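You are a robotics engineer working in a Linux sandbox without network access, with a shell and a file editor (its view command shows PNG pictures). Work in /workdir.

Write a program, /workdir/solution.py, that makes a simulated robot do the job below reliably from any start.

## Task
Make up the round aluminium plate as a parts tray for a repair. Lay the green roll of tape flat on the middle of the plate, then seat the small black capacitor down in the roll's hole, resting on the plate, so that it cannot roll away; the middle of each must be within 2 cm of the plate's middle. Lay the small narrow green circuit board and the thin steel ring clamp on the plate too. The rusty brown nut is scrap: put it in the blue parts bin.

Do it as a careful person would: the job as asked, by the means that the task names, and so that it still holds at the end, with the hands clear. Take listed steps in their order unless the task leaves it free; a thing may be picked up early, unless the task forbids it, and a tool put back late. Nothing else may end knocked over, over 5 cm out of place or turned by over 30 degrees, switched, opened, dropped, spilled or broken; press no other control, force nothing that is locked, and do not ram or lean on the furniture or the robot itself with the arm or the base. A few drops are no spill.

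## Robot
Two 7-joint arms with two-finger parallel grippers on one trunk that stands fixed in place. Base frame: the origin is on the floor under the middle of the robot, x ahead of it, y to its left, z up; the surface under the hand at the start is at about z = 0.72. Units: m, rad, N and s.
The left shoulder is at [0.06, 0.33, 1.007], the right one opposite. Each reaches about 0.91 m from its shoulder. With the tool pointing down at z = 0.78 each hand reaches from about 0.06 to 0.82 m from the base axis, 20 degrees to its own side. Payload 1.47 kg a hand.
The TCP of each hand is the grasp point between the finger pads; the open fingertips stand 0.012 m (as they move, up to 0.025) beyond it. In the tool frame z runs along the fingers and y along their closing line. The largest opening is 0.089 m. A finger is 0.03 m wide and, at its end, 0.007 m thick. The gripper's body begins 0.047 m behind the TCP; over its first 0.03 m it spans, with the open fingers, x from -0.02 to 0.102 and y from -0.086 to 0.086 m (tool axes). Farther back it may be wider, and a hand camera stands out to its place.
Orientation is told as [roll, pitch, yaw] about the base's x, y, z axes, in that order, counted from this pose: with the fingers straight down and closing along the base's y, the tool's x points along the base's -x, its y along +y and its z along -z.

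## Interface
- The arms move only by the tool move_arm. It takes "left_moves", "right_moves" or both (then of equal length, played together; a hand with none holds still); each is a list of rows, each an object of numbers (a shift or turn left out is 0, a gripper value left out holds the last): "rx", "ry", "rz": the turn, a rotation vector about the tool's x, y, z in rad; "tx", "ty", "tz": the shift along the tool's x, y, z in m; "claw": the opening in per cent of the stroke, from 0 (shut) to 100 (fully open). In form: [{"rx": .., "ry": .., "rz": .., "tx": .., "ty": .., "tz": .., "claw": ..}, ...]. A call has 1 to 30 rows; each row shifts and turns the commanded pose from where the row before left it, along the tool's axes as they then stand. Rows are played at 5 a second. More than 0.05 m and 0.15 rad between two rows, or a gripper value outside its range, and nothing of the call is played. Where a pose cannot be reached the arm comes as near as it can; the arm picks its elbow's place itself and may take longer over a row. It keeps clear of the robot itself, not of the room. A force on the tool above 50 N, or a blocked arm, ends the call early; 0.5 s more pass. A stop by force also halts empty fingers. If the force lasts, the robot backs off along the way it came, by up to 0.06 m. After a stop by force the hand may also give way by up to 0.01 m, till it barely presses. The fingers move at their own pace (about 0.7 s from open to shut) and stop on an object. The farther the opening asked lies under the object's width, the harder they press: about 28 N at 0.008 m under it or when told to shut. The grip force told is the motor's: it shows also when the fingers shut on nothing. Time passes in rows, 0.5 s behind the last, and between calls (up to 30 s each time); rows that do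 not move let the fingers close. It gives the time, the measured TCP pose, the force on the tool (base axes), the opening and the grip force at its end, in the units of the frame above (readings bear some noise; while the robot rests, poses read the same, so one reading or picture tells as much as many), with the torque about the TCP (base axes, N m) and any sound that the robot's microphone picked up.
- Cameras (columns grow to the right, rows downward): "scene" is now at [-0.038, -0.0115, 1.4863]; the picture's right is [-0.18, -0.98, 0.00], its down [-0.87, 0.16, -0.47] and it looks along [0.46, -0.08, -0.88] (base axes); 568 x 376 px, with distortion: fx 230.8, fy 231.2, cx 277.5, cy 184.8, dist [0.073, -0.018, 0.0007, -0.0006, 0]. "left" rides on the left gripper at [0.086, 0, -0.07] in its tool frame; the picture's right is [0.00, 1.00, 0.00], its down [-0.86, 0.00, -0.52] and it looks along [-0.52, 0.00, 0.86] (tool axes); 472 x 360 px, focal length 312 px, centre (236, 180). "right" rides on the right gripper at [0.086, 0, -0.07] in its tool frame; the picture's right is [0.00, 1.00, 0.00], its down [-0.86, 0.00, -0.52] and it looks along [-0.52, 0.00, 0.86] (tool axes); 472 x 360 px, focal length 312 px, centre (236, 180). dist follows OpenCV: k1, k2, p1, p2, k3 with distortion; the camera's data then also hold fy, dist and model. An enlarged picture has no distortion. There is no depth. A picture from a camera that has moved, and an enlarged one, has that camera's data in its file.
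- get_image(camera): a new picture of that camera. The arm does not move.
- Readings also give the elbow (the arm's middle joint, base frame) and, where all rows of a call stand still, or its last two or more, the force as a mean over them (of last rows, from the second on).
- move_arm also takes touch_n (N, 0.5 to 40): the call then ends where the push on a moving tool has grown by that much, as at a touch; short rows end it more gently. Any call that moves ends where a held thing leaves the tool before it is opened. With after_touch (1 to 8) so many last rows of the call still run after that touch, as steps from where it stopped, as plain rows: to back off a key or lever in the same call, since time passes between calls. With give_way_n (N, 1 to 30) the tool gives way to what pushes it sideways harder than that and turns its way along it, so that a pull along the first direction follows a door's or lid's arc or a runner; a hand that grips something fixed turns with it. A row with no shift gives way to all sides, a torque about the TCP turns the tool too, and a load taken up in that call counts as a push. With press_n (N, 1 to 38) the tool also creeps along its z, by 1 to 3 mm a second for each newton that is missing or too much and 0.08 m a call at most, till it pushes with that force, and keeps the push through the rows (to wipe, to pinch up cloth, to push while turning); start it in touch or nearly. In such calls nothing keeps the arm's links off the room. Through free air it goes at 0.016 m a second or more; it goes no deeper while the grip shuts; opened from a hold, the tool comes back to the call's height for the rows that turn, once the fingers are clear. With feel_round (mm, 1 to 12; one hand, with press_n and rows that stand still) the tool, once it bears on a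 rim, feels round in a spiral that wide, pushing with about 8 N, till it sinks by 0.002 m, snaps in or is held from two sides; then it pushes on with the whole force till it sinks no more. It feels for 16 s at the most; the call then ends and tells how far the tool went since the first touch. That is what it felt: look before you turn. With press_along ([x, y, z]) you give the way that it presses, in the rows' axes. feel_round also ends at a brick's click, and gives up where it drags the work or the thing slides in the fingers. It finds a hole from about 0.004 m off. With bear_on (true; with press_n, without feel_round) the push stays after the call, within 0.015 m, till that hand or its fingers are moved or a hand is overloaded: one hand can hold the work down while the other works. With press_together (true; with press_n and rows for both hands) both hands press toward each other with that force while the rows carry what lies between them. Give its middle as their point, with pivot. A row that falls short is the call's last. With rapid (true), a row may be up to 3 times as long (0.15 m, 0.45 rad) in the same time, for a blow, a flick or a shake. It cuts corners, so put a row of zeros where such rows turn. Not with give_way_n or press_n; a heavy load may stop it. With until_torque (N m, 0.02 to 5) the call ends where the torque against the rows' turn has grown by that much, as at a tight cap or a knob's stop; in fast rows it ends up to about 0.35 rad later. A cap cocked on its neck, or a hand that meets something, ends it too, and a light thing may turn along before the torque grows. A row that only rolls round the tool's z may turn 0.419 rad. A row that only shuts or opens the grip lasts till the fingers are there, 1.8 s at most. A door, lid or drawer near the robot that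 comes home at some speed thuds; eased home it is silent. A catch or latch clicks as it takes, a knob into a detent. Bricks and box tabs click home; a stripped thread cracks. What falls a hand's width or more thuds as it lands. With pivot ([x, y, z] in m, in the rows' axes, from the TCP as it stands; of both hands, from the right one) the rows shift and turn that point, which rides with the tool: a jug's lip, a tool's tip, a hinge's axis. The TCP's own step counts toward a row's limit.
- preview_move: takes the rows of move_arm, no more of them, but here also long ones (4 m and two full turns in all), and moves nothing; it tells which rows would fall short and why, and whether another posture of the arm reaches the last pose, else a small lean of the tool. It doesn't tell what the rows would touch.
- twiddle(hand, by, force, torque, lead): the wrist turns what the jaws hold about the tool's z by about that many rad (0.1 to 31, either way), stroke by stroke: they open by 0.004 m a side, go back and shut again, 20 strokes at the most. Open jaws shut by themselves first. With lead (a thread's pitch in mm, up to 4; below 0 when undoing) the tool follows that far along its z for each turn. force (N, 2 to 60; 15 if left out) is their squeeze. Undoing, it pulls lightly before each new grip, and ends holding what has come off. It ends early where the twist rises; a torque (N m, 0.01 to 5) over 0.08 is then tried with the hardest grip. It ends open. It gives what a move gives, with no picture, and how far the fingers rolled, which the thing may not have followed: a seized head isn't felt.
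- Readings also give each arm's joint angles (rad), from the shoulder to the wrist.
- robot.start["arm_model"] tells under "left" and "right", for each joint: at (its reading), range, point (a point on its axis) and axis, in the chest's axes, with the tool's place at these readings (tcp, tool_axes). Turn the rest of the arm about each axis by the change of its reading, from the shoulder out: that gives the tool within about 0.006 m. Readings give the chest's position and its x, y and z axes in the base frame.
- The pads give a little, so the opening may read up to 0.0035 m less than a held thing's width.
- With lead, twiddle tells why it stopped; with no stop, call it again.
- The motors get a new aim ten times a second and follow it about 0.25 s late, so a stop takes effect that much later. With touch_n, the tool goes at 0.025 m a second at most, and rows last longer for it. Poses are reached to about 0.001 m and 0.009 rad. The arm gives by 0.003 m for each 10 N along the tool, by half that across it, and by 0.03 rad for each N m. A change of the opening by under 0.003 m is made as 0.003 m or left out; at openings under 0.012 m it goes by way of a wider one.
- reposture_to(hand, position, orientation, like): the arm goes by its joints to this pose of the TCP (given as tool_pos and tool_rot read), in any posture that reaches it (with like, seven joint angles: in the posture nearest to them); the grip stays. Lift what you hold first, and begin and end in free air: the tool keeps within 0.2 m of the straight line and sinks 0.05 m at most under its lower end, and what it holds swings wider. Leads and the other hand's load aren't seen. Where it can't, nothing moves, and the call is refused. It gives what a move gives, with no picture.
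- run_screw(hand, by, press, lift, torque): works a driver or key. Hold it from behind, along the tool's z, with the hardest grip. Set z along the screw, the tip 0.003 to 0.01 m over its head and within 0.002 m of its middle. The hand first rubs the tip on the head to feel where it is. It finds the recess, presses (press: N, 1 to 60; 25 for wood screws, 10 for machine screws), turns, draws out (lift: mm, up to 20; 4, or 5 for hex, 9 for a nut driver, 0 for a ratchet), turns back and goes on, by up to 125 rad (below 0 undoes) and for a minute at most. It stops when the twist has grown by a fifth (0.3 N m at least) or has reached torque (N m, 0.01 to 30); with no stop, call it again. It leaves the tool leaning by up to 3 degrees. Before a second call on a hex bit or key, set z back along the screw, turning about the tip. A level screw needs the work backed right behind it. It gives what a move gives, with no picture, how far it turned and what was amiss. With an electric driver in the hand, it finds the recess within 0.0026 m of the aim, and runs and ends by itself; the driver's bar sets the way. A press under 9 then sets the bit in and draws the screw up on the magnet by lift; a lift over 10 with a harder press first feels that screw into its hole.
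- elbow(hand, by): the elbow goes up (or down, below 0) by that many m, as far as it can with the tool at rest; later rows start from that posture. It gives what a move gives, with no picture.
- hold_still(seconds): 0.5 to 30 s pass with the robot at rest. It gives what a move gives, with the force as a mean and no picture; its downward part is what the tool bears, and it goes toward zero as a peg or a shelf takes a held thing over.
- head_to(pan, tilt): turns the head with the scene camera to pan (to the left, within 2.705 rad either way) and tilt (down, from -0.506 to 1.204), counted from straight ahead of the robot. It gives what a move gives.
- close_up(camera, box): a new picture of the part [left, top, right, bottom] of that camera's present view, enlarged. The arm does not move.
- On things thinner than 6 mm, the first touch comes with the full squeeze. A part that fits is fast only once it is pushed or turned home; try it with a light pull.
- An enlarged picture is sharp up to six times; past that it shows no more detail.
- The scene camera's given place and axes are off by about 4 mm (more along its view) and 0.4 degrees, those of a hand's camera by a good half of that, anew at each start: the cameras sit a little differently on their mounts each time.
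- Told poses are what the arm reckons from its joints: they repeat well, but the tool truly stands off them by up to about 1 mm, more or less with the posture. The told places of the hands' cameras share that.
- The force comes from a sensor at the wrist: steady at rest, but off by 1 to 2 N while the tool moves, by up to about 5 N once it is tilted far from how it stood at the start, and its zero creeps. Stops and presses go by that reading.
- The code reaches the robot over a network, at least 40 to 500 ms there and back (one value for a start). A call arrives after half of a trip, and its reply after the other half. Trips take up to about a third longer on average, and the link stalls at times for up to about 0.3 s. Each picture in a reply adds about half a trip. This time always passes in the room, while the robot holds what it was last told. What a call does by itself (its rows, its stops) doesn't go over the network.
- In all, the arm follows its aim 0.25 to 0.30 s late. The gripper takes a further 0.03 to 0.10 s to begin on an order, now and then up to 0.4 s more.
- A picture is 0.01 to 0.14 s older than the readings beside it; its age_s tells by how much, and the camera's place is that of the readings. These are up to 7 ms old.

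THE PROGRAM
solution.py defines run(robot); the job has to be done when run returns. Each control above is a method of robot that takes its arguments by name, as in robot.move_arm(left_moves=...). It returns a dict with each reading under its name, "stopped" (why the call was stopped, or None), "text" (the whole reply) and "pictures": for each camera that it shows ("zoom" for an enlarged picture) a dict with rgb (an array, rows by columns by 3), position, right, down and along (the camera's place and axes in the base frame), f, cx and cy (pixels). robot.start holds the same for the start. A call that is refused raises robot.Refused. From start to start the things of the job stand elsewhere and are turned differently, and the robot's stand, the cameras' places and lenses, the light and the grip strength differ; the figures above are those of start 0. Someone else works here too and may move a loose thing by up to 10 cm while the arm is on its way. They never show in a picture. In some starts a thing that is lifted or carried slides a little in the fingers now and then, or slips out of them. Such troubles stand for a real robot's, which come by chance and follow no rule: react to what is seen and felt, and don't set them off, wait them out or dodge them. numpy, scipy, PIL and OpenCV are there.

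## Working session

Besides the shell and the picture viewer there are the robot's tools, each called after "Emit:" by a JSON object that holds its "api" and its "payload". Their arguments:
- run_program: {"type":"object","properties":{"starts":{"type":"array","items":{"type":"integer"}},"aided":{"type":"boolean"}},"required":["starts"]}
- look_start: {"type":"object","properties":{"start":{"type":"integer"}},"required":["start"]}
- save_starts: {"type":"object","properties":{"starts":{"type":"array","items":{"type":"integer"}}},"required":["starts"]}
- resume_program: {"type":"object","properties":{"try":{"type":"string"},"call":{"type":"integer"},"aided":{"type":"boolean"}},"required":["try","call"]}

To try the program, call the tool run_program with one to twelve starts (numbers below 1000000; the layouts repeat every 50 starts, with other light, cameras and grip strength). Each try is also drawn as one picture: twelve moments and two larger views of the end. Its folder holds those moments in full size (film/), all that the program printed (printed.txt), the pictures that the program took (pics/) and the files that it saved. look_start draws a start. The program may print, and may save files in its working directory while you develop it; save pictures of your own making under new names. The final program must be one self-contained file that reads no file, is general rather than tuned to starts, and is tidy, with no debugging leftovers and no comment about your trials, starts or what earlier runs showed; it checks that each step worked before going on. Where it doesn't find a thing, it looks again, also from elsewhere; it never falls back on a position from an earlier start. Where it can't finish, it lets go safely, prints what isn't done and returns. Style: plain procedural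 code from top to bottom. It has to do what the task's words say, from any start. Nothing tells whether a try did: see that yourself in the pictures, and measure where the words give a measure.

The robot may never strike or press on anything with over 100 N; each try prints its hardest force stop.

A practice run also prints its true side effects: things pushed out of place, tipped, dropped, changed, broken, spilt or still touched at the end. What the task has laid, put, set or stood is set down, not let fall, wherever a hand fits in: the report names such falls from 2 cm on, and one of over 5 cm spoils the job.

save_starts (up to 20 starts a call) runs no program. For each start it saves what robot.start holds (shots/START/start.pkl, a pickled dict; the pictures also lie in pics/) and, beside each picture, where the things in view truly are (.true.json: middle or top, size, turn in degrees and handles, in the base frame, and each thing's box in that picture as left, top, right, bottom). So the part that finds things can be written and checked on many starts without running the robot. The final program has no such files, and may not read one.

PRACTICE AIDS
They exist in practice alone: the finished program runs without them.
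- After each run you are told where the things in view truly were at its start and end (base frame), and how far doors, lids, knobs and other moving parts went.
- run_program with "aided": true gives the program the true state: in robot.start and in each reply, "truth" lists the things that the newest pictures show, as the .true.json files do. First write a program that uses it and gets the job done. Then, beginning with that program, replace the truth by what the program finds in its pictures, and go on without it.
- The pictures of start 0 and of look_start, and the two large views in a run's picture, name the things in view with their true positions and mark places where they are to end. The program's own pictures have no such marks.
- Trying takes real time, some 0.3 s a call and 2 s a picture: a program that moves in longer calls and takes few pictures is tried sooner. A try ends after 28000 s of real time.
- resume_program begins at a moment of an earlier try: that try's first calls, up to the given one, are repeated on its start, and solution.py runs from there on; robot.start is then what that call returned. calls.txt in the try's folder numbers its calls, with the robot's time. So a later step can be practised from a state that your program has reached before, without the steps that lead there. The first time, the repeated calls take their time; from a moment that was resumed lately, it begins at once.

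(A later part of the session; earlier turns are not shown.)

```bash
cd /workdir && cat dev/motion.py && cat build.py
```

```text
"""Make up the aluminium plate as a parts tray and put the scrap nut in the bin.

The head camera finds things roughly, and a hand camera finds each again just before it is
picked. Heights are found by touch. After every step the plate or the bin is inspected from
above, and whatever is not as it should be is done again.
"""
import cv2
import numpy as np
from scipy.spatial.transform import Rotation

state = {}

# ---------------------------------------------------------------- moving the arms
TABLE = 0.72
TOOL_DOWN = np.diag([-1.0, 1.0, -1.0])
SIDE = {"left": 1.0, "right": -1.0}
SHOULDER = {"left": np.array([0.06, 0.33, 1.007]), "right": np.array([0.06, -0.33, 1.007])}
STROKE = 0.089
FINGER_HALF = 0.015


def unit(angle):
    return np.array([np.cos(angle), np.sin(angle)])


def wrap(angle, period=2 * np.pi):
    return (angle + period / 2) % period - period / 2


def at(xy, z):
    return np.array([xy[0], xy[1], z])


def apart(a, b):
    return float(np.hypot(a[0] - b[0], a[1] - b[1]))


def axes(yaw, lean=0.0, roll=0.0):
    """Tool axes. The hand camera trails the yaw; a positive lean swings the fingers to its side."""
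    return Rotation.from_euler("xyz", [roll, lean, yaw]).as_matrix() @ TOOL_DOWN


def tip_length(opening):
    """How far the fingertips stand beyond the TCP at this opening."""
    return float(np.interp(opening, [0.0, 0.013, 0.022, 0.04, 0.053, 0.071, 0.089],
                           [0.0246, 0.0254, 0.0254, 0.0242, 0.0225, 0.0184, 0.0124]))


def tip_depth(opening, lean):
    """How far the lowest corner of the fingertips hangs under the TCP."""
    return tip_length(opening) * np.cos(lean) + FINGER_HALF * abs(np.sin(lean))


def bearing(hand, xy):
    return np.arctan2(xy[1] - SHOULDER[hand][1], xy[0] - SHOULDER[hand][0])


def twist(hand, xy, yaw):
    """How far the hand is turned outward from the line between its shoulder and xy."""
    return SIDE[hand] * (yaw - bearing(hand, xy))


def yaws_for(hand, xy, first, step):
    """The yaws first + n * step that keep the last joint off its ends."""
    yaws = first + step * np.arange(-round(13 / step), round(13 / step))
    return [yaw for yaw in yaws if 0.25 < twist(hand, xy, yaw) < 4.3]


def in_reach(hand, position, yaw, lean):
    """Whether the wrist lies well inside the arm's range."""
    z = axes(yaw, lean)[:, 2]
    to_shoulder = SHOULDER[hand] - (position - 0.247 * z)
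    along = to_shoulder @ z
    across = np.linalg.norm(to_shoulder - along * z)
    return np.hypot(along, across - 0.076) < 0.632 and across > 0.188


def tool_pose(hand):
    roll, lean, yaw = state["reading"][hand + "_tool_rot"]
    position = np.array(state["reading"][hand + "_tool_pos"])
    middle = bearing(hand, position) + SIDE[hand] * 2.1
    return position, middle + wrap(yaw - middle), lean, roll


def opening_of(hand):
    return state["reading"][hand + "_gripper_width"]


def claw(opening):
    return float(np.clip(100 * opening / STROKE, 0, 100))


def play(robot, hand, rows, **options):
    """Play rows, in as many calls as it takes; returns why the arm stopped early, or None."""
    for first in range(0, len(rows), 30):
        state["reading"] = robot.move_arm(**{hand + "_moves": rows[first:first + 30]}, **options)
        if state["reading"]["stopped"]:
            return state["reading"]["stopped"]
    return None


def rows_through(hand, poses):
    position, yaw, lean, roll = tool_pose(hand)
    frame = axes(yaw, lean, roll)
    rows = []
    for goal, yaw, lean in poses:
        goal_frame = axes(yaw, lean)
        turn = Rotation.from_matrix(frame.T @ goal_frame).as_rotvec()
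        values = [*turn, *(frame.T @ (goal - position))]
        rows.append({key: float(value) for key, value in zip(("rx", "ry", "rz", "tx", "ty", "tz"), values)})
        position, frame = goal, goal_frame
    return rows


def move(robot, hand, goal, yaw=None, lean=None, opening=None, step=0.04):
    """Go along a line that bends round the shoulder, easing in and out; True if the hand got there."""
    start, yaw0, lean0, roll0 = tool_pose(hand)
    yaw = yaw0 if yaw is None else yaw
    lean = lean0 if lean is None else lean
    turn = np.linalg.norm([yaw - yaw0, lean - lean0, roll0])
    count = int(np.ceil(max(np.linalg.norm(goal - start) / step, turn / 0.13, 1)))
    paces = np.ones(count) if count < 3 else np.r_[0.5, np.ones(count - 1), 0.5]
    shoulder = SHOULDER[hand][:2]
    nearest = min(0.22, apart(start, shoulder), apart(goal, shoulder))
    poses = []
    for share in np.cumsum(paces) / paces.sum():
        point = start + share * (goal - start)
        point[:2] = shoulder + (point[:2] - shoulder) * max(1.0, nearest / apart(point, shoulder))
        poses.append((point, yaw0 + share * (yaw - yaw0), lean0 + share * (lean - lean0)))
    rows = rows_through(hand, poses)
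    if opening is not None:
        rows[0]["claw"] = claw(opening)
    stopped = play(robot, hand, rows)
    position, yaw1, lean1, _ = tool_pose(hand)
    if stopped or np.linalg.norm(position - goal) >= 0.005 or np.hypot(yaw1 - yaw, lean1 - lean) >= 0.04: log('   MOVE', hand, goal.round(3), round(yaw,2), round(lean,2), 'got', position, round(yaw1,2), lean1, stopped, state['reading'][hand+'_joint angles'])  #DBG
    return not stopped and np.linalg.norm(position - goal) < 0.005 and np.hypot(yaw1 - yaw, lean1 - lean) < 0.04


def rise(robot, hand, z, **options):
    position = tool_pose(hand)[0]
    return position[2] > z - 0.002 or move(robot, hand, at(position, z), **options)


def set_fingers(robot, hand, opening):
    play(robot, hand, [{"claw": claw(opening)}])


def feel_down(robot, hand, xy, z):
    """Sink onto xy, slowly from just over the height z; returns the TCP's height at the touch, or None."""
    position, yaw, lean, _ = tool_pose(hand)
    heights = np.r_[np.arange(position[2] - 0.001, z + 0.0035, -0.004), np.arange(z + 0.003, z - 0.007, -0.001)]
    poses = [(at(xy, height), yaw, lean) for height in heights if height < position[2]]
    stopped = play(robot, hand, rows_through(hand, poses), touch_n=3.0)
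    if stopped and 'changed by as much' not in stopped: log('   FEEL', stopped)  #DBG
    return tool_pose(hand)[0][2] if stopped else None


def park(robot, hand):
    """Lift the hand to its own side, out of the head's view of the bench, with the elbow up."""
    position = np.array([0.42, 0.48 * SIDE[hand], TABLE + 0.42])
    yaw = bearing(hand, position) + SIDE[hand] * 0.6
    posture = [-0.4, -0.2, 0.0, 1.8, 0.0, 1.5, -2.55]
    rise(robot, hand, TABLE + 0.2)
    arrived = move(robot, hand, position, yaw, 0.0, STROKE)
    if not arrived or np.abs(np.subtract(state["reading"][hand + "_joint angles"], posture)).max() > 1.2:
        log('   reposture', hand, state["reading"][hand + "_joint angles"])  #DBG
        try:
            state["reading"] = robot.reposture_to(hand=hand, position=position.tolist(),
                                                  orientation=[0.0, 0.0, float(yaw)], like=posture)
            log('     ->', state["reading"][hand + "_joint angles"], state['reading']['stopped'])  #DBG
        except robot.Refused:
            log('   refused')  #DBG
            pass
    state["out"].discard(hand)


def travel(robot, hand, goal, yaw, lean):
    """Bring an empty hand to a pose over the bench, with the other hand out of its way."""
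    for other in state["out"] - {hand}:
        park(robot, other)
    for fresh in (False, True):
        if fresh or abs(state["reading"][hand + "_joint angles"][0]) > 2.2:
            park(robot, hand)
        state["out"].add(hand)
        position = tool_pose(hand)[0]
        clear = TABLE + (0.2 if passes_bin(position, goal) else 0.1)
        rise(robot, hand, clear)
        if goal[2] < clear and passes_bin(position, goal):
            move(robot, hand, at(goal, clear), yaw, lean, STROKE)
        if move(robot, hand, goal, yaw, lean, STROKE):
            return True
    return False


def passes_bin(start, goal):
    """Whether a hand on the way from start to goal comes near the bin."""
    the_bin = state["things"].get("bin")
    return the_bin is not None and min(apart(point, the_bin["xy"]) for point in np.linspace(start, goal, 12)) < 0.26
import sys,re,pickle
src=''.join(open('/workdir/dev/%s.py'%n).read() for n in('motion','vision','job'))
if sys.argv[1:]==['final']:
    src=''.join(l for l in src.splitlines(True) if '#DBG' not in l)
    src=re.sub(r'spy\((robot\..*)\)(\["pictures"\]\[camera\])',r'\1\2',src); src=re.sub(r'spy\((robot\..*)\)\n',r'\1\n',src)
    assert 'spy' not in src and 'log(' not in src.replace('np.log(','')
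else:
    src+=open('/workdir/dev/debug.py').read()
    if sys.argv[1:]:
        F={}
        for a in sys.argv[1:]:
            n,f=a.split('='); s=pickle.load(open('/workdir/shots/%s/start.pkl'%n,'rb'))
            F[tuple(float(v) for v in list(s['left_tool_pos'])+list(s['right_tool_pos']))]=f
        assert len(F)==len(sys.argv)-1
        src+='FAULTS=%r\n'%F+open('/workdir/dev/faults.py').read()
open('/workdir/solution.py','w').write(src); compile(src,'solution.py','exec'); print(len(src.splitlines()),'lines')
```

```bash
cd /workdir && cat dev/vision.py
```

```text
# ---------------------------------------------------------------- taking pictures
CAMERA_PLACE = np.array([0.086, 0.0, -0.07])
CAMERA_VIEW = np.array([-0.517, 0.0, 0.856])
# Edges of an open fingertip that its camera sees against the ground, in tool axes.
FINGER_EDGES = [((0.0142, 0.0531, -0.006), (0.0142, 0.0531, 0.010)), ((0.0142, 0.0521, 0.0119), (0.0142, 0.0481, 0.0119)),
                ((0.0102, 0.0455, 0.0119), (-0.0127, 0.0455, 0.0119)), ((-0.0157, 0.0455, 0.009), (-0.0157, 0.0455, -0.010))]


def project(picture, points):
    rays = np.asarray(points) - picture["position"]
    depth = np.maximum(rays @ picture["along"], 1e-3)
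    return np.stack([picture["cx"] + picture["f"] * (rays @ picture["right"]) / depth,
                     picture["cy"] + picture["f"] * (rays @ picture["down"]) / depth], -1)


def pixels(image, uv):
    return cv2.remap(image, (uv - 0.5).astype(np.float32), None, cv2.INTER_LINEAR, borderMode=cv2.BORDER_REPLICATE)


def align_camera(hand, picture):
    """Find from the outline of the open fingers how far a hand camera sits off its told place."""
    position, yaw, lean, roll = tool_pose(hand)
    frame = axes(yaw, lean, roll)
    light = np.log(cv2.GaussianBlur(picture["rgb"].mean(2).astype(np.float32), (0, 0), 0.8) + 40)
    points, normals = [], []
    for side in (1, -1):
        for ends in FINGER_EDGES:
            edge = position + (np.linspace(*ends, 10) * [1, side, 1]) @ frame.T
            du, dv = project(picture, edge[-1]) - project(picture, edge[0])
            points += list(edge)
            normals += [side * np.array([-dv, du]) / np.hypot(du, dv)] * len(edge)
    cube = np.stack(np.meshgrid(*[np.arange(-9, 10)] * 3), -1).reshape(-1, 3)
    shift = np.zeros(3)
    for step, gap in ((0.001, 2.5), (0.0002, 1.0)):
        shifts = shift + step * cube
        uv = project(picture, np.array(points) - (shifts @ frame.T)[:, None])
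        scores = (pixels(light, uv + gap * np.array(normals)) - pixels(light, uv - gap * np.array(normals))).mean(1)
        shift = shifts[scores.argmax()]
    if scores.max() > state["mounts"][hand][0]:
        state["mounts"][hand] = (scores.max(), shift)


def prepare(camera, picture):
    """Add to a picture where it shows the room; a hand camera's place is corrected and its fingers left out."""
    picture = dict(picture, clear=np.ones(picture["rgb"].shape[:2], np.float32))
    if camera in SIDE:
        position, yaw, lean, roll = tool_pose(camera)
        frame = axes(yaw, lean, roll)
        picture["position"] = picture["position"] + frame @ state["mounts"][camera][1]
        half, tip = opening_of(camera) / 2, tip_length(opening_of(camera))
        section = [(half, tip), (half + 0.01, tip), (half - 0.002, tip - 0.07), (half + 0.04, tip - 0.07)]
        for side in (1, -1):
            finger = np.array([(x, side * y, z) for x in (-0.0165, 0.0155) for y, z in section])
            corners = project(picture, position + finger @ frame.T)
            cv2.fillConvexPoly(picture["clear"], cv2.convexHull(corners.round().astype(np.int32)), 0)
    keep(camera, picture)  #DBG
    return picture


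def photo(robot, camera):
    picture = spy(robot.get_image(camera=camera))["pictures"][camera]
    if camera in SIDE and opening_of(camera) > STROKE - 0.0005:
        align_camera(camera, picture)
    state["frames"][camera] = prepare(camera, picture)
    return state["frames"][camera]


def zoom(robot, camera, point, span):
    """An enlarged picture, about span metres wide, of a point in the camera's last whole view."""
    frame = state["frames"][camera]
    size = np.array(frame["rgb"].shape[1::-1], float)
    half = size / 2 * min(1.0, frame["f"] * span / np.linalg.norm(point - frame["position"]) / size[0])
    middle = np.clip(project(frame, point), half, size - half)
    reply = spy(robot.close_up(camera=camera, box=[int(v) for v in (*(middle - half), *(middle + half))]))
    return prepare(camera, reply["pictures"]["zoom"])


# ---------------------------------------------------------------- finding things in pictures
PLATE_RADIUS, PLATE_RIM = 0.148, 0.017
BIN_SIZE = np.array([0.235, 0.15, 0.125])
TAPE_RADIUS, TAPE_HEIGHT = 0.031, 0.019
TURNS = np.linspace(0, 2 * np.pi, 48, endpoint=False)


def circle(radius, z, turns=TURNS):
    return np.c_[radius * np.cos(turns), radius * np.sin(turns), np.full(len(turns), z)]


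def box(length, width, z):
    return np.array([[x * length / 2, y * width / 2, z] for x in (-1, 1) for y in (-1, 1)])


def lying(radius, length, turns=TURNS):
    """A cylinder or prism that lies on the ground along x."""
    y, z = radius * np.cos(turns), radius * np.sin(turns)
    return np.concatenate([np.c_[np.full(len(turns), x), y, z - z.min()] for x in (-length / 2, length / 2)])


# Each shape: its colour cue, its turn of symmetry (0 if round), and its outlines as
# (corner points, +1 if the cue lies inside the outline and -1 if outside).
SHAPES = {
    "tape": ("green", 0, [(np.r_[circle(0.0305, 0), circle(0.0305, TAPE_HEIGHT)], 1), (circle(0.0197, TAPE_HEIGHT), -1)]),
    "board": ("greenish", np.pi, [(box(0.085, 0.02, 0.0066), 1)]),
    "capacitor": ("dark", np.pi, [(lying(0.008, 0.0215), 1)]),
    "nut": ("dark", np.pi / 3, [(np.r_[circle(0.012, 0, TURNS[::8]), circle(0.012, 0.012, TURNS[::8])], 1)]),
    "upright nut": ("dark", np.pi, [(lying(0.012, 0.012, TURNS[::8]), 1)]),
    "clamp": ("steel", 0, [(circle(0.0155, 0.002), 1), (circle(0.012, 0.002), -1)]),
    "plate": ("metal", 0, [(circle(PLATE_RADIUS, PLATE_RIM), 1)]),
    "bin": ("blue", np.pi, [(np.r_[box(*BIN_SIZE), box(0.2, 0.125, 0)], 1)]),
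}
# Each thing: the height at which it shows best, and the ranges in which its measures must lie.
LOOKS = {
    "tape": (0.017, {"score": (0.3, 2), "bare": (0.25, 2)}),
    "capacitor": (0.007, {"score": (0.42, 2), "bare": (0.5, 2), "warm": (-0.15, 0.085), "green": (-1, 0.08)}),
    "board": (0.007, {"score": (0.42, 2), "bare": (0.3, 2), "warm": (-2, 0.03)}),
    "clamp": (0.002, {"score": (0.27, 2), "bare": (0.45, 2)}),
    "nut": (0.007, {"score": (0.45, 2), "bare": (0.5, 2), "warm": (0.085, 0.5), "green": (-1, 0.08)}),
    "plate": (PLATE_RIM, {"score": (0.4, 2)}),
    "bin": (0.11, {"score": (0.4, 2)}),
}


def plan_view(picture, z, centre=None, half=0.55, pitch=None):
    """The picture laid out on the level z as a map (rows along x), with the colour cues of the things."""
    eye, (height, width) = picture["position"], picture["rgb"].shape[:2]
    corners = np.array([[0, 0], [width, 0], [0, height], [width, height], [width / 2, height / 2]])
    rays = (picture["along"] + np.outer(corners[:, 0] - picture["cx"], picture["right"]) / picture["f"]
            + np.outer(corners[:, 1] - picture["cy"], picture["down"]) / picture["f"])
    ground = eye[:2] + rays[:, :2] * ((z - eye[2]) / np.minimum(rays[:, 2], -0.2))[:, None]
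    centre = ground[4] if centre is None else centre
    low = np.clip(ground.min(0), centre - half, centre - 0.03)
    high = np.clip(ground.max(0), centre + 0.03, centre + half)
    pixel = np.linalg.norm(at(centre, z) - eye) / picture["f"]
    pitch = pitch or float(np.clip(pixel, 0.0004, 0.001))
    xs, ys = np.meshgrid(np.arange(low[0], high[0], pitch), np.arange(low[1], high[1], pitch), indexing="ij")
    uv = project(picture, np.stack([xs, ys, np.full_like(xs, z)], -1))
    seen = (uv > 1).all(-1) & (uv < [width - 1, height - 1]).all(-1) & (pixels(picture["clear"], uv) > 0.5)
    smooth = cv2.GaussianBlur(picture["rgb"].astype(np.float32), (0, 0), max(0.7, 0.5 * pitch / pixel))
    red, green, blue = cv2.split(np.log(pixels(smooth, uv) + 6))
    light, warm, pink = (red + green + blue) / 3, red - blue, (red + blue) / 2 - green
    pale = seen & (np.abs(warm + 0.08) < 0.2) & (np.abs(pink + 0.02) < 0.11)
    pale = pale if pale.sum() > 100 else np.ones_like(seen)
    bright = np.percentile(light[pale], 80)
    pale = pale & (light >= bright - 0.45)
    warm = warm - np.percentile(warm[pale], 20) - 0.02
    glare = np.maximum(green, blue) > np.log(256)
    bare = seen & (glare | (light > bright - 0.65) & (np.abs(warm - 0.01) < 0.11) & (np.abs(pink + 0.02) < 0.11))
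    tint = pink - np.percentile(pink[pale], 20)
    cues = {"seen": seen, "bare": bare, "warm": warm,
            "dark": np.clip(bright - light - 0.25, 0, 0.7) / 0.7,
            "green": np.clip(-pink - 0.07, 0, 0.3) / 0.3,
            "greenish": np.clip(-tint - 0.015, 0, 0.12) / 0.12,
            "steel": np.clip(warm, -0.05, 0.2) / 0.2,
            "blue": np.clip(blue - green - 0.2, 0, 0.2) / 0.2,
            "metal": np.maximum(np.clip(tint - 0.01, 0, 0.05) / 0.05, glare) * bare}
    if "tape" in state["things"]:
        # The tape's dark green must not merge with a dark part that lies against it or on it.
        x, y = state["things"]["tape"]["xy"]
        cues["dark"] *= 1 - cues["green"] * (np.hypot(xs - x, ys - y) < 2 * TAPE_RADIUS)
    return {"eye": eye, "z": z, "origin": low, "pitch": pitch, **{k: v.astype(np.float32) for k, v in cues.items()}}


def sample(view, cue, points):
    """A cue at points of the map, given as an array of shape (..., n, 2)."""
    cells = ((points - view["origin"]) / view["pitch"]).astype(np.float32).reshape(-1, points.shape[-2], 2)
    border = cv2.BORDER_CONSTANT if cue in ("seen", "bare") else cv2.BORDER_REPLICATE
    values = cv2.remap(view[cue], np.ascontiguousarray(cells[..., ::-1]), None, cv2.INTER_LINEAR, borderMode=border)
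    return values.reshape(points.shape[:-1])


def on_map(view, points):
    """Where points in space appear on the map."""
    eye = view["eye"]
    return eye[:2] + (points[:, :2] - eye[:2]) * ((eye[2] - view["z"]) / (eye[2] - points[:, 2:]))


def outline(view, shape, xy, floor, yaw):
    """Evenly spaced points of a shape's outlines on the map, and their normals away from the cue."""
    turn = np.array([[np.cos(yaw), np.sin(yaw), 0], [-np.sin(yaw), np.cos(yaw), 0], [0, 0, 1]])
    points, normals = [], []
    for corners, sense in SHAPES[shape][2]:
        flat = on_map(view, corners @ turn + at(xy, floor))
        hull = flat[cv2.convexHull((1000 * (flat - xy)).astype(np.float32), returnPoints=False)[:, 0]]
        sides = np.roll(hull, -1, 0) - hull
        lengths = np.linalg.norm(sides, axis=1)
        ends = np.cumsum(lengths)
        along = (np.arange(96) + 0.5) / 96 * ends[-1]
        side = np.searchsorted(ends, along)
        heading = sides[side] / lengths[side, None]
        points.append(hull[side] + heading * (along - ends[side] + lengths[side])[:, None])
        normals.append(sense * np.c_[heading[:, 1], -heading[:, 0]])
    return np.concatenate(points), np.concatenate(normals)


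def grid(half, step):
    line = np.arange(-half, half + step / 2, step)
    return np.stack(np.meshgrid(line, line), -1).reshape(-1, 2)


def best_pose(view, shape, xy, floor, yaws, shifts, gaps):
    """The score, place and yaw at which the cue steps most sharply across the shape's outlines."""
    cue, best = SHAPES[shape][0], (-np.inf, xy, 0.0)
    for yaw in yaws:
        points, normals = outline(view, shape, xy, floor, yaw)
        points = points + shifts[:, None]
        steps = sum(sample(view, cue, points - gap * normals) - sample(view, cue, points + gap * normals) for gap in gaps)
        seen = sample(view, "seen", points - gaps[-1] * normals) * sample(view, "seen", points + gaps[-1] * normals)
        scores = (steps * seen).mean(1) / len(gaps)
        if scores.max() > best[0]:
            best = (float(scores.max()), xy + shifts[scores.argmax()], yaw)
    return best


def floor_at(xy):
    """The height of what a thing at xy rests on: the bench, or the shallow dish of the plate."""
    plate = state["things"].get("plate")
    if plate is None or apart(xy, plate["xy"]) > PLATE_RADIUS:
        return TABLE
    return TABLE + float(np.interp(apart(xy, plate["xy"]), [0.09, 0.107, 0.132, PLATE_RADIUS], [0.002, 0.005, 0.012, PLATE_RIM]))


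def fit(view, shape, xy, floor):
    """Fit a shape that stands on this floor near xy, from coarse to fine."""
    period = SHAPES[shape][1]
    gap, span = {"clamp": (0.0017, 0.009), "plate": (0.007, 0.035), "bin": (0.008, 0.05)}.get(shape, (0.0025, 0.009))
    yaws = np.arange(0, period, 0.12) if period else [0.0]
    _, xy, yaw = best_pose(view, shape, xy, floor, yaws, grid(span, 0.6 * gap), (gap,))
    for step, turn in ((0.25 * gap, 0.04), (0.07 * gap, 0.012)):
        yaws = yaw + turn * np.arange(-2, 3) if period else [0.0]
        _, xy, yaw = best_pose(view, shape, xy, floor, yaws, grid(4 * step, step), (0.3 * gap, 0.7 * gap))
    score = best_pose(view, shape, xy, floor, [yaw], np.zeros((1, 2)), (0.8 * gap,))[0]
    return {"shape": shape, "xy": xy, "floor": floor, "yaw": yaw, "score": score, "view": view}


def peaks(view, name, count):
    """The places where the cue of a thing stands out most from its surroundings."""
    pitch = {"plate": 0.006, "bin": 0.006, "clamp": 0.001}.get(name, 0.002)
    size = {"plate": 0.18, "bin": 0.18, "board": 0.056, "tape": 0.046}.get(name, 0.024)
    scale = view["pitch"] / pitch
    small = cv2.resize(view[SHAPES[name][0]] * view["seen"], None, fx=scale, fy=scale, interpolation=cv2.INTER_AREA)
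    x, y = np.meshgrid(*[np.arange(-round(size / pitch), round(size / pitch) + 1) * pitch] * 2, indexing="ij")
    if name == "board":
        bars = [(np.abs(x * np.cos(a) + y * np.sin(a)), np.abs(y * np.cos(a) - x * np.sin(a))) for a in TURNS[:24:2]]
        kernels = [((u < 0.042) & (v < 0.009), (u < 0.052) & (v < 0.02) & ((u > 0.045) | (v > 0.012))) for u, v in bars]
    else:
        r = np.hypot(x, y)
        inner, outer = {"tape": (0.02, 0.031), "clamp": (0.012, 0.0155), "plate": (0.09, 0.145), "bin": (0, 0.11)}.get(name, (0, 0.009))
        hole = r < (0.85 * inner if name in ("tape", "clamp") else 0)
        kernels = [((r >= inner) & (r < outer), hole | ((r > 1.15 * outer) & (r < size)))]
    response = np.max([cv2.filter2D(small, -1, (a / a.sum() - b / b.sum()).astype(np.float32), borderType=cv2.BORDER_REPLICATE)
                       for a, b in kernels], 0)
    found = []
    while len(found) < count and response.max() > 0.15:
        row, column = np.unravel_index(response.argmax(), response.shape)
        found.append(view["origin"] + (np.array([row, column]) + 0.5) * pitch - view["pitch"] / 2)
        cv2.circle(response, (int(column), int(row)), int(size / pitch * 0.8), 0, -1)
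    return found


def recognise(view, shape, xy):
    """Fit a shape at xy, and measure its colour and how much bare ground lies round it."""
    thing = fit(view, shape, xy, TABLE if shape in ("plate", "bin") else floor_at(xy))
    tape = state["things"].get("tape")
    if tape and shape not in ("plate", "bin", "tape") and apart(thing["xy"], tape["xy"]) < TAPE_RADIUS + 0.006:
        # There is no room for it beside the tape, so it lies on top, and nearer to the camera than it seemed.
        nearer = (view["eye"][:2] - thing["xy"]) * TAPE_HEIGHT / (view["eye"][2] - TABLE)
        thing = fit(view, shape, thing["xy"] + nearer, tape["floor"] + TAPE_HEIGHT)
    rim, outward = (a[:96] for a in outline(view, shape, thing["xy"], thing["floor"], thing["yaw"]))
    around = rim + 0.008 * outward
    thing["bare"] = float(sample(view, "bare", around).sum() / max(sample(view, "seen", around).sum(), 48))
    thing["warm"] = float(np.median(sample(view, "warm", rim - 0.0018 * outward)))
    thing["green"] = float(np.median(sample(view, "green", rim - 0.0025 * outward)))
    if shape == "clamp":
        lug = sum(sample(view, "steel", on_map(view, circle(r, 0.004) + at(thing["xy"], thing["floor"]))) for r in (0.0175, 0.02))
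        thing["yaw"] = TURNS[np.argmax(lug + np.roll(lug, 1) + np.roll(lug, -1))]
    return thing


def find_in(picture, name, centre=None, half=0.55):
    """All places in a picture that look like the thing."""
    level, ranges = LOOKS[name]
    large = name in ("plate", "bin")
    view = plan_view(picture, TABLE + level, centre, half, 0.0015 if large else None)
    shapes = [shape for shape in SHAPES if shape.endswith(name)]
    found = [recognise(view, shape, xy) for xy in peaks(view, name, 2 if large else 8) for shape in shapes]
    note(name, picture, found)  #DBG
    return [f for f in found if all(low < f[measure] < high for measure, (low, high) in ranges.items())]
```

```bash
cd /workdir && cat dev/debug.py dev/faults.py dev/crops.py dev/show.py odd.py dev/ev2.py dev/rep2.py; ls runs | tail -40
```

```text
import pickle, traceback
LOG=[]; DATA=[]; TRUE={}; NOTES=[]
NAMES={'tape':'insulating tape','capacitor':'small black capacitor','board':'green circuit board','clamp':'steel neck clamp','nut':'rusty nut','plate':'aluminium plate','bin':'salvage bin'}
def log(*a): LOG.append(' '.join(map(str,a)).replace('np.float64','').replace('array',''))
def spy(r):
    for t in r.get('truth') or []:
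        for k,n in NAMES.items():
            if t['name']==n:
                old=TRUE.get(k); TRUE[k]=t
                if old and apart(old['centre'],t['centre'])>0.004 and k not in state.get('touched',()): log('    (truth: %s moved %s -> %s tilt %s)'%(k,old['centre'],t['centre'],t['tilt']))
                if k!=state.get('hold',{}).get('name'): state.setdefault('touched',set()).discard(k)
    if 'hold' in state: state.setdefault('touched',set()).add(state['hold']['name'])
    return r
def keep(camera,pic): DATA.append(dict(camera=camera,at=len(LOG),pic={k:(v.astype(np.uint8) if k=='clear' else v) for k,v in pic.items()},truth=dict(TRUE),plate=state['things'].get('plate',{}).get('xy'),found=[]))
def note(name,pic,found):
    for d in DATA[::-1]:
        if d['pic']['rgb'] is pic['rgb']: d['found'].append((name,[{k:v for k,v in f.items() if k!='view'} for f in found])); break
def err(name):
    if name not in TRUE: return ''
    t=state['things'][name]; e=t['xy']-TRUE[name]['centre'][:2]
    if name=='clamp': e=e+0.0033*unit(t['yaw'])
    return 'e%.1f'%(1000*np.linalg.norm(e))
_run=run
def run(robot):
    try: _run(robot)
    except Exception: log(traceback.format_exc()); print(traceback.format_exc())
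    log('END',sorted(state['done']),'t=%.0f'%state['reading']['time_s'],{h:(round(float(m[0]),2),(m[1]*1000).round(1)) for h,m in state['mounts'].items()})
    pickle.dump(DATA,open('data.pkl','wb')); open('log.txt','w').write('\n'.join(LOG)+'\n')


# ---- fault injection (development only)
FAULT={'name':None,'n':0}
def drop(robot,hold,xy,level=None,yaw=None):
    yaw=tool_pose(hold['hand'])[1] if yaw is None else yaw
    _carry(robot,hold,xy,yaw,level)
    if level is None: _lower(robot,hold,xy,floor_at(xy))
    set_fingers(robot,hold['hand'],hold['width']+0.008); robot.hold_still(seconds=0.5); None
    log('  ## dropped',hold['name'],xy); FAULT['n']+=1
_carry,_lower,_choose_place,_inspect_plate,_survey,_find_in,_inspect_bin=carry,lower,choose_place,inspect_plate,survey,find_in,inspect_bin
def carry(robot,hold,xy,yaw,level=None):
    f=FAULT['name']; name=hold['name']; mid=state['things']['plate']['xy']
    if f.startswith('rand') and name not in FAULT.setdefault('had',set()) and not (name=='nut' and hold['hand']=='left'):
        FAULT['had'].add(name); rng=FAULT.setdefault('rng',np.random.default_rng(int(f[4:])))
        here=tool_pose(hold['hand'])[0][:2]; yaw0=tool_pose(hold['hand'])[1]
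        shares=[u for u in np.linspace(0,1,101) if 0.02<apart(here+u*(xy-here),mid)<0.175]
        if shares:
            u=rng.choice(shares); log('  ## r',round(apart(here+u*(xy-here),mid),3))
            drop(robot,hold,here+u*(xy-here),level or hold['level'],yaw0+u*(yaw-yaw0))
            state['reading'][hold['hand']+'_gripper_width']=0.0
            return False
    if FAULT['n']==0:
        here=tool_pose(hold['hand'])[0][:2]; back=(here-mid)/apart(here,mid)
        spot=None
        if name=='capacitor' and f=='capside': spot=(xy+0.041*unit(yaw),TABLE+.006)
        if name=='capacitor' and f=='capend': spot=(xy+0.05*unit(yaw+np.pi/2),TABLE+.016)
        if name=='capacitor' and f=='capontape': spot=(xy+0.025*unit(yaw),hold['level'])
        if name=='capacitor' and f=='caprim': spot=(mid+0.135*back,hold['level'])
        if name=='nut' and hold['hand']=='right' and f=='nutplate': spot=(mid+0.047*back,hold['level'])
        if name=='nut' and level and f=='nuthigh':
            b=state['things']['bin']['xy']; spot=(b+0.19*(here-b)/apart(here,b),level)
        if name=='board' and f=='boardtape': spot=(mid+0.02*unit(yaw+np.pi/2),hold['level'])
        if name=='board' and f=='boardrim': spot=(mid+0.145*back,hold['level'])
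        if name=='clamp' and f=='clamptape': spot=(mid+0.02*back,hold['level'])
        if name=='clamp' and f=='clamprim': spot=(mid+0.14*back,hold['level'])
        if name=='clamp' and f=='clampboard': spot=(state['things']['board']['xy']+.004,hold['level'])
        if name=='tape' and f=='taperim': spot=(mid+0.14*back,hold['level'])
        if spot:
            if spot[1]<hold['level']: _carry(robot,hold,spot[0],yaw)
            drop(robot,hold,spot[0],spot[1],yaw); 
            state['reading'][hold['hand']+'_gripper_width']=0.0
            return False
    return _carry(robot,hold,xy,yaw,level)
def choose_place(hold):
    r=_choose_place(hold)
    if FAULT['name'] in('offtape','offtape2') and hold['name']=='tape' and FAULT['n']==0:
        return r[0]+(np.array([0.02,0.02]) if FAULT['name']=='offtape' else np.array([-0.03,0.085])),r[1]
    return r
def inspect_plate(robot):
    _inspect_plate(robot)
    if FAULT['name'] in('offtape','offtape2') and FAULT['n']==0 and 'tape' in state['things'] and apart(state['things']['tape']['xy'],state['things']['plate']['xy'])<.11:
        state['done'].add('tape'); FAULT['n']=1
    if FAULT['name']=='moved' and FAULT['n']<2:
        FAULT['n']+=1; state['things']['plate']=dict(state['things']['plate'],xy=state['things']['plate']['xy']+[0.05,0.06])
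        if 'tape' in state['done']: state['things']['tape']['xy']=state['things']['tape']['xy']+[.05,.06]
def inspect_bin(robot):
    _inspect_bin(robot)
    if FAULT['name']=='moved' and not FAULT.get('bin'):
        FAULT['bin']=1; state['things']['bin']=dict(state['things']['bin'],xy=state['things']['bin']['xy']+[0.06,-0.05])
def survey(robot,names):
    _survey(robot,names)
    if FAULT['name']=='blindhead':
        for n in names: state['things'].pop(n,None)
def find_in(picture,name,centre=None,half=0.55):
    if FAULT['name']=='giveup' and name in('clamp','capacitor'): return []
    return _find_in(picture,name,centre,half)
_run2=run
def run(robot):
    key=min(FAULTS,key=lambda k:np.linalg.norm(np.subtract(k,list(robot.start['left_tool_pos'])+list(robot.start['right_tool_pos']))))
    FAULT.update(name=FAULTS[key],n=0); log('FAULT',FAULT['name'])
    _run2(robot)
import sys,pickle,numpy as np,cv2
from PIL import Image,ImageDraw
exec(open('/workdir/dev/motion.py').read()); exec(open('/workdir/dev/vision.py').read())
# usage: out name run:i,j,k ...
tiles=[]
for a in sys.argv[3:]:
    run,idx=a.split(':'); D=pickle.load(open('/workdir/runs/'+run+'/data.pkl','rb'))
    for i in map(int,idx.split(',')):
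        d=D[i]; p=d['pic']; c=np.array(d['truth'][sys.argv[2]]['centre'])
        uv=project(p,c); h=p['f']*0.055/np.linalg.norm(c-p['position'])
        im=Image.fromarray(p['rgb']).crop((uv[0]-h,uv[1]-h,uv[0]+h,uv[1]+h)).resize((250,250),Image.BICUBIC)
        ImageDraw.Draw(im).text((3,3),'%s %d'%(run[-7:],i),fill=(255,0,0)); tiles.append(im)
n=min(5,len(tiles)); M=Image.new('RGB',(250*n,250*((len(tiles)+n-1)//n)))
for k,t in enumerate(tiles): M.paste(t,(250*(k%n),250*(k//n)))
M.save('/workdir/v/'+sys.argv[1]+'.png')
import sys,pickle,numpy as np
from PIL import Image
run=sys.argv[1]; D=pickle.load(open('/workdir/runs/'+run+'/data.pkl','rb'))
name=sys.argv[2]
for i,d in enumerate(D):
    for n,fs in d['found']:
        if n==name:
            t=d['truth'].get(name)
            for f in fs:
                e=np.linalg.norm(f['xy']-t['centre'][:2]) if t else 0
                if e<0.04 or len(sys.argv)>3: print(i,d['camera'],d['at'],f['shape'],f['xy'].round(3),'e%.1f'%(1000*e),{k:round(float(f[k]),2) for k in('score','bare','warm','green')})
import sys,glob,re
for run in sorted(glob.glob('/workdir/runs/'+sys.argv[1]+'*')):
    try: L=open(run+'/log.txt').read().splitlines()
    except FileNotFoundError: print(run,'no log'); continue
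    print('==',run.split('/')[-1],L[-1][:60], 'tries',sum(' try ' in l for l in L))
    for i,l in enumerate(L):
        e=[float(x) for x in re.findall(r"\be(\d+\.\d)",l)]
        m=re.search(r'touch (\S+) mm',l); mv=re.search(r'moved (\S+) mm',l); c=re.search(r'cost (\S+)',l)
        bad=('!!' in l or 'MOVE' in l or 'FEEL' in l or 'search' in l or 'not seen' in l or 'refused' in l or 'no grasp' in l or 'Error' in l or 'File' in l
             or (e and max(e)>(25 if l.startswith('survey') else 4.5)) or (m and (m[1]=='None' or abs(float(m[1]))>2)) or (mv and float(mv[1])>2) or (c and float(c[1])>2.5)
             or re.search(r'try [3-9]',l) or re.search(r'^(tape|cap|board|clamp).* try 2',l))
        if bad: print('  ',l.strip()[:260])
"""python3 dev/ev2.py 'glob' names... : re-run find_in on logged pictures"""
import sys,pickle,glob,numpy as np
from multiprocessing import Pool
exec(open('/workdir/dev/motion.py').read()); exec(open('/workdir/dev/vision.py').read())
cv2.setNumThreads(1)
ALL=[]
def note(n,p,f): ALL[:]=f
def one(run):
    D=pickle.load(open(run+'/data.pkl','rb')); rows=[]; last=[]
    for i,d in enumerate(D):
        for n in {n for n,_ in d['found']}&set(sys.argv[2:]):
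            t=d['truth'].get(n)
            if not t: continue
            p=dict(d['pic'],clear=d['pic']['clear'].astype(np.float32)); c=np.array(t['centre'])
            key=(n,p['position'].round(2).tolist(),p['along'].round(1).tolist(),round(p['f']),c.round(3).tolist(),round(p['cx']))
            if key in last: continue
            last.append(key)
            state['things']={'plate':{'xy':d['plate']}} if d['plate'] is not None else {}
            tp=np.array(d['truth']['tape']['centre'][:2]) 
            if n!='tape': state['things']['tape']={'xy':tp,'floor':floor_at(tp)}
            uv=project(p,c); h,w=p['rgb'].shape[:2]; vis=15<uv[0]<w-15 and 15<uv[1]<h-15 and p['clear'][int(uv[1]),int(uv[0])]>0
            dist=np.linalg.norm(c-p['position'])
            ok=find_in(p,n,*((None,0.55) if d['camera']=='scene' or dist>0.3 else (c[:2],0.2 if dist>.17 else .07)))
            ids={id(f) for f in ok}
            rows.append(dict(run=run.split('/')[-1],i=i,name=n,cam=d['camera'],vis=vis,dist=dist,near=apart(c,tp)<0.065 and n!='tape',t=t,
                cands=[dict({k:v for k,v in f.items() if k!='view'},ok=id(f) in ids,e=1000*apart(f['xy']-(0.0033*-unit(f['yaw']) if n=='clamp' else 0),c)) for f in ALL]))
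    return rows
runs=[r for r in sorted(glob.glob('/workdir/runs/'+sys.argv[1]+'*'))]
with Pool(2) as P: rows=sum(P.map(one,runs,1),[])
pickle.dump(rows,open('/tmp/rows2.pkl','wb'))
import pickle,sys,numpy as np
rows=pickle.load(open('/tmp/rows2.pkl','rb'))
fm=lambda f:'%s e%.1f s%.2f b%.2f w%.2f g%.2f z%.3f %s'%(f['shape'][:4],f['e'],f['score'],f['bare'],f['warm'],f['green'],f['floor'],'' if f['ok'] else 'REJ')
key=lambda f:f['score']+.3*f['bare']+.02*(' ' not in f['shape'])
for n in sorted({r['name'] for r in rows}):
    for kind,sel in (('scene',lambda r:r['cam']=='scene'),('high',lambda r:r['cam']!='scene' and r['dist']>.27),('hover',lambda r:r['cam']!='scene' and .17<r['dist']<=.27),('low',lambda r:r['cam']!='scene' and r['dist']<=.17)):
        R=[r for r in rows if r['name']==n and sel(r)]
        tp=[max([f for f in r['cands'] if f['e']<25],key=lambda f:f['ok']+key(f),default=None) for r in R if r['vis'] and not r['near']]
        good=[f for f in tp if f and f['ok']]
        if good: print(n,kind,'n',len(tp),'ok',len(good),'score',np.percentile([f['score'] for f in good],[0,10,50]).round(2),'e',np.percentile([f['e'] for f in good],[50,90,100]).round(1),'odd shape',sum(' ' in f['shape'] for f in good))
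        fp=sorted([(f['score'],r['run'],r['i'],f['xy'].round(2),fm(f)) for r in R for f in r['cands'] if f['ok'] and f['e']>40],key=lambda x:-x[0])
        if fp: print('    FP',len(fp),*['\n       %s %d %s %s'%x[1:] for x in fp[:3]])
        for r in R:
            if r['vis'] and (r['near'] or kind!='scene'):
                f=max([f for f in r['cands'] if f['e']<30],key=lambda f:f['ok']+key(f),default=None)
                if (r['near'] and '-v' in sys.argv) or not f or not f['ok'] or f['e']>(4 if kind!='scene' else 20): print('   ','near' if r['near'] else '    ',r['run'],r['i'],'z',r['t']['centre'][2],f and fm(f))
011_start76
011_start77
011_start78
011_start79
012_start1
012_start10
012_start14
012_start17
012_start18
012_start2
012_start20
012_start21
012_start22
012_start4
012_start5
012_start9
013_start1
013_start14
013_start18
013_start2
013_start23
013_start24
013_start25
013_start26
013_start27
013_start4
013_start5
013_start9
014_start0
014_start21
014_start24
014_start28
014_start29
014_start3
014_start30
014_start32
014_start34
014_start6
014_start7
014_start8
```

```bash
cd /workdir && python3 odd.py 014_ | cut -c1-220 | head -150; python3 dev/crops.py flip board 014_start8:33,34,35,37,38,39,40,41
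```

```text
== 014_start0 END ['board', 'clamp', 'nut'] t=416 {'left': (0.82, ([ 1. ,  tries 12
   again tape 0.10 moved 8.7 mm 0.00
   !! LOST tape [0.3754 0.0789 0.7767] None
   tape try 2 t=83
   again tape 0.51 moved 2.5 mm 0.00
   tape try 3 t=99
   again tape 0.55 moved 3.4 mm 0.00
   tape try 4 t=116
   again tape 0.56 moved 3.5 mm 0.00
   tape try 5 t=132
   again tape 0.53 moved 4.1 mm 0.00
   tape try 6 t=156
   again tape 0.46 moved 3.4 mm 0.00
   tape try 7 t=176
   again tape 0.52 moved 3.8 mm 0.00
   !! LOST board [0.479  0.0714 0.7783] None
   !! LOST clamp [ 0.4632 -0.0248  0.7783] None
   !! LOST nut [0.4473 0.0897 0.7795] None
   nut try 3 t=340
   again upright nut 0.29 moved 10.2 mm 0.07
== 014_start21 END ['board', 'capacitor', 'clamp', 'nut', 'tape'] t=266 {'l tries 8
   MOVE left [ 0.48  -0.001  0.785] 2.66 0.0 got [0.3609 0.1222 0.7851] 2.66 0.002 stopped in row 5 (left hand): the held thing left the tool; the commanded pose is now the measured one [-0.269, 0.044, 0.864, 2.627, -0.0
   !! LOST capacitor [0.3609 0.1222 0.7851] stopped in row 5 (left hand): the held thing left the tool; the commanded pose is now the measured one
   tape try 2 t=83
   capacitor try 2 t=106
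   lower board touch 4.3 mm 0.02
   lower nut touch 3.3 mm 0.0208
== 014_start24 END ['board', 'capacitor', 'clamp', 'nut', 'tape'] t=293 {'l tries 8
   !! LOST tape [0.4416 0.1163 0.7763] None
   tape try 2 t=58
   again tape 0.52 moved 3.3 mm 0.00
   tape try 3 t=84
== 014_start28 END ['board', 'capacitor', 'clamp', 'nut', 'tape'] t=339 {'l tries 9
   !! LOST tape [0.3737 0.0256 0.7754] None
   tape try 2 t=61
   again tape 0.51 moved 2.7 mm 0.00
   !! LOST capacitor [0.4204 0.0279 0.7837] None
   capacitor try 2 t=120
   !! LOST board [ 0.4082 -0.0164  0.7797] None
   !! LOST clamp [ 0.4731 -0.0421  0.778 ] None
   !! LOST nut [0.397  0.1012 0.7787] None
   nut try 3 t=277
== 014_start29 END ['board', 'clamp', 'nut', 'tape'] t=497 {'left': (0.77,  tries 21
   !! LOST tape [0.4015 0.074  0.778 ] None
   tape try 2 t=59
   !! LOST capacitor [0.411  0.1645 0.7858] None
   capacitor try 2 t=106
   search capacitor
   capacitor try 3 t=130
   hover capacitor 0.56 e1.1 ('left', 'yaw 0.80 lean 0.00 cost 2.56 open 0.036 w 0.022')
   capacitor try 4 t=141
   hover capacitor 0.71 e1.3 ('left', 'yaw 2.34 lean 0.00 cost 2.89 open 0.030 w 0.016')
   capacitor try 5 t=157
   hover capacitor 0.53 e1.0 ('left', 'yaw 2.54 lean 0.00 cost 2.59 open 0.030 w 0.016')
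   hover capacitor 0.78 e1.6 ('left', 'yaw 2.34 lean 0.00 cost 3.37 open 0.030 w 0.016')
   capacitor try 6 t=175
   hover capacitor 0.56 e0.5 ('left', 'yaw 0.80 lean 0.00 cost 2.94 open 0.036 w 0.022')
   capacitor try 7 t=187
   hover capacitor 0.54 e1.1 ('left', 'yaw 0.80 lean 0.00 cost 3.60 open 0.036 w 0.022')
   !! LOST board [0.5657 0.0854 0.7777] None
   board try 2 t=230
   board try 3 t=248
   hover board 0.96 e1.4 ('left', 'yaw 2.15 lean 0.00 cost 2.63 open 0.034 w 0.020')
   board try 4 t=264
   hover board 0.99 e0.1 ('left', 'yaw -0.07 lean 0.00 cost 2.86 open 0.086 w 0.020')
   !! grip failed 0.0068 None
   !! LOST board [0.5768 0.0872 0.7516] None
   MOVE left [0.576 0.088 0.772] -0.06 -0.0 got [0.5754 0.088  0.7666] -0.06 -0.005 None [0.59, 0.606, -0.166, 1.822, 0.143, 0.721, -2.859]
   board try 5 t=281
   MOVE left [0.416 0.091 0.779] -0.14 0.0 got [0.431  0.0942 0.7865] -0.12 -0.032 None [0.489, 0.208, 0.079, 2.386, -0.054, 0.518, -2.651]
   MOVE left [0.415 0.091 0.779] -0.12 -0.03 got [0.4287 0.0947 0.7867] -0.09 -0.047 None [0.496, 0.195, 0.073, 2.409, -0.061, 0.494, -2.613]
   MOVE left [0.412 0.091 0.779] -0.09 -0.05 got [0.4308 0.0942 0.7889] -0.08 -0.054 stopped in row 1 (left hand): the force on the tool passed its limit at 68 N (the readings are from after the stop); the commanded pose
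   MOVE left [0.411 0.091 0.779] -0.08 -0.05 got [0.4284 0.0954 0.7876] -0.05 -0.08 None [0.499, 0.182, 0.07, 2.436, -0.099, 0.452, -2.538]
   MOVE left [0.41  0.092 0.779] -0.05 -0.08 got [0.4295 0.0964 0.7899] -0.02 -0.103 stopped in row 1 (left hand): the force on the tool passed its limit at 59 N (the readings are from after the stop); the commanded pose
   MOVE left [0.407 0.092 0.779] -0.02 -0.1 got [0.4264 0.0968 0.7889] 0.02 -0.138 None [0.531, 0.157, 0.044, 2.484, -0.194, 0.387, -2.374]
   MOVE left [0.405 0.092 0.779] 0.02 -0.14 got [0.4283 0.0968 0.7913] 0.05 -0.152 stopped in row 1 (left hand): the force on the tool passed its limit at 60 N (the readings are from after the stop); the commanded pose i
   lower board touch 38.0 mm 0.0201
   tape try 3 t=316
   tape try 4 t=326
   board try 6 t=350
   !! LOST clamp [0.2995 0.1119 0.7769] None
   !! LOST nut [0.3533 0.0943 0.7799] None
   nut try 3 t=452
   lower nut touch 2.8 mm 0.0207
== 014_start3 END ['board', 'capacitor', 'clamp', 'nut', 'tape'] t=370 {'l tries 9
   !! LOST tape [ 0.473  -0.0363  0.7764] None
   tape try 2 t=66
   !! LOST capacitor [ 0.4312 -0.0057  0.7834] None
   capacitor try 2 t=131
   again board 0.00 moved 12.7 mm 0.11
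   !! LOST board [ 0.5772 -0.0317  0.7796] None
   !! LOST clamp [0.4994 0.009  0.7789] None
   !! LOST nut [ 0.4264 -0.0217  0.7793] None
   nut try 3 t=308
== 014_start30 END ['capacitor', 'nut', 'tape'] t=542 {'left': (0.7, ([ 3.  tries 22
   !! LOST tape [0.4047 0.0052 0.7774] None
   tape try 2 t=60
   !! LOST capacitor [0.3702 0.1163 0.7861] None
   capacitor try 2 t=113
   again capacitor 0.42 moved 2.9 mm 0.13
   !! LOST board [0.5412 0.0156 0.7796] None
   board try 2 t=173
   board try 3 t=191
   hover board 1.00 e2.6 ('left', 'yaw 1.86 lean 0.00 cost 2.79 open 0.034 w 0.020')
   board try 4 t=207
   hover board 1.00 e2.5 ('left', 'yaw 1.86 lean 0.00 cost 3.44 open 0.034 w 0.020')
   board try 5 t=223
   hover board 0.99 e2.4 ('left', 'yaw 1.86 lean 0.00 cost 4.12 open 0.034 w 0.020')
   board try 6 t=240
   hover board 1.00 e2.1 ('left', 'yaw 1.85 lean 0.00 cost 4.66 open 0.034 w 0.020')
   board try 7 t=256
   hover board 1.00 e2.2 ('left', 'yaw 1.85 lean 0.00 cost 5.19 open 0.034 w 0.020')
   MOVE left [0.743 0.101 0.78 ] 2.09 0.1 got [0.7427 0.1009 0.7587] 2.09 0.101 stopped in row 3 (left hand): the held thing left the tool; the commanded pose is now the measured one [0.251, 1.121, 0.108, 0.932, -0.031, 
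   !! grip failed 0.022 stopped in row 3 (left hand): the held thing left the tool; the commanded pose is now the measured one
   !! LOST clamp [0.7427 0.1009 0.7587] stopped in row 3 (left hand): the held thing left the tool; the commanded pose is now the measured one
   clamp try 2 t=297
   !! LOST clamp [ 0.5481 -0.022   0.7812] None
   clamp try 3 t=327
   again clamp 0.37 moved 3.3 mm 0.00
   clamp try 4 t=343
   hover clamp 0.73 e5.2 ('left', 'yaw 2.23 lean 0.00 cost 0.53 open 0.045 w 0.031')
   again clamp 0.56 moved 2.3 mm 0.00
   clamp try 5 t=359
   again clamp 0.33 moved 9.5 mm 0.00
   hover clamp 0.41 e6.2 ('left', 'yaw 0.13 lean 0.00 cost 0.84 open 0.057 w 0.031')
   again clamp 0.34 moved 2.1 mm 0.00
   clamp try 6 t=380
   hover clamp 0.42 e6.2 ('left', 'yaw 0.13 lean 0.00 cost 1.32 open 0.057 w 0.031')
   again clamp 0.33 moved 4.3 mm 0.00
   again clamp 0.35 moved 8.8 mm 0.00
   hover clamp 0.41 e6.3 ('left', 'yaw 0.13 lean 0.00 cost 1.35 open 0.057 w 0.031')
   again clamp 0.34 moved 2.6 mm 0.00
   clamp try 7 t=401
   again clamp 0.33 moved 9.7 mm 0.00
   hover clamp 0.43 e6.3 ('left', 'yaw 0.13 lean 0.00 cost 1.86 open 0.057 w 0.031')
   again clamp 0.31 moved 3.7 mm 0.00
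   !! LOST nut [0.3794 0.0982 0.7793] None
   nut try 3 t=475
   !! grip failed 0.0121 None
   !! LOST nut [0.3825 0.0596 0.76  ] None
   nut try 4 t=493
   lower nut touch 2.9 mm 0.0208
== 014_start32 END ['board', 'capacitor', 'nut', 'tape'] t=444 {'left': (0. tries 15
   again tape 0.00 moved 11.0 mm 0.00
   !! LOST tape [0.3352 0.0231 0.7754] None
   tape try 2 t=73
   !! LOST capacitor [ 0.3592 -0.0164  0.7859] None
   capacitor try 2 t=132
   capacitor try 3 t=147
   !! LOST board [0.3015 0.0108 0.777 ] None
```

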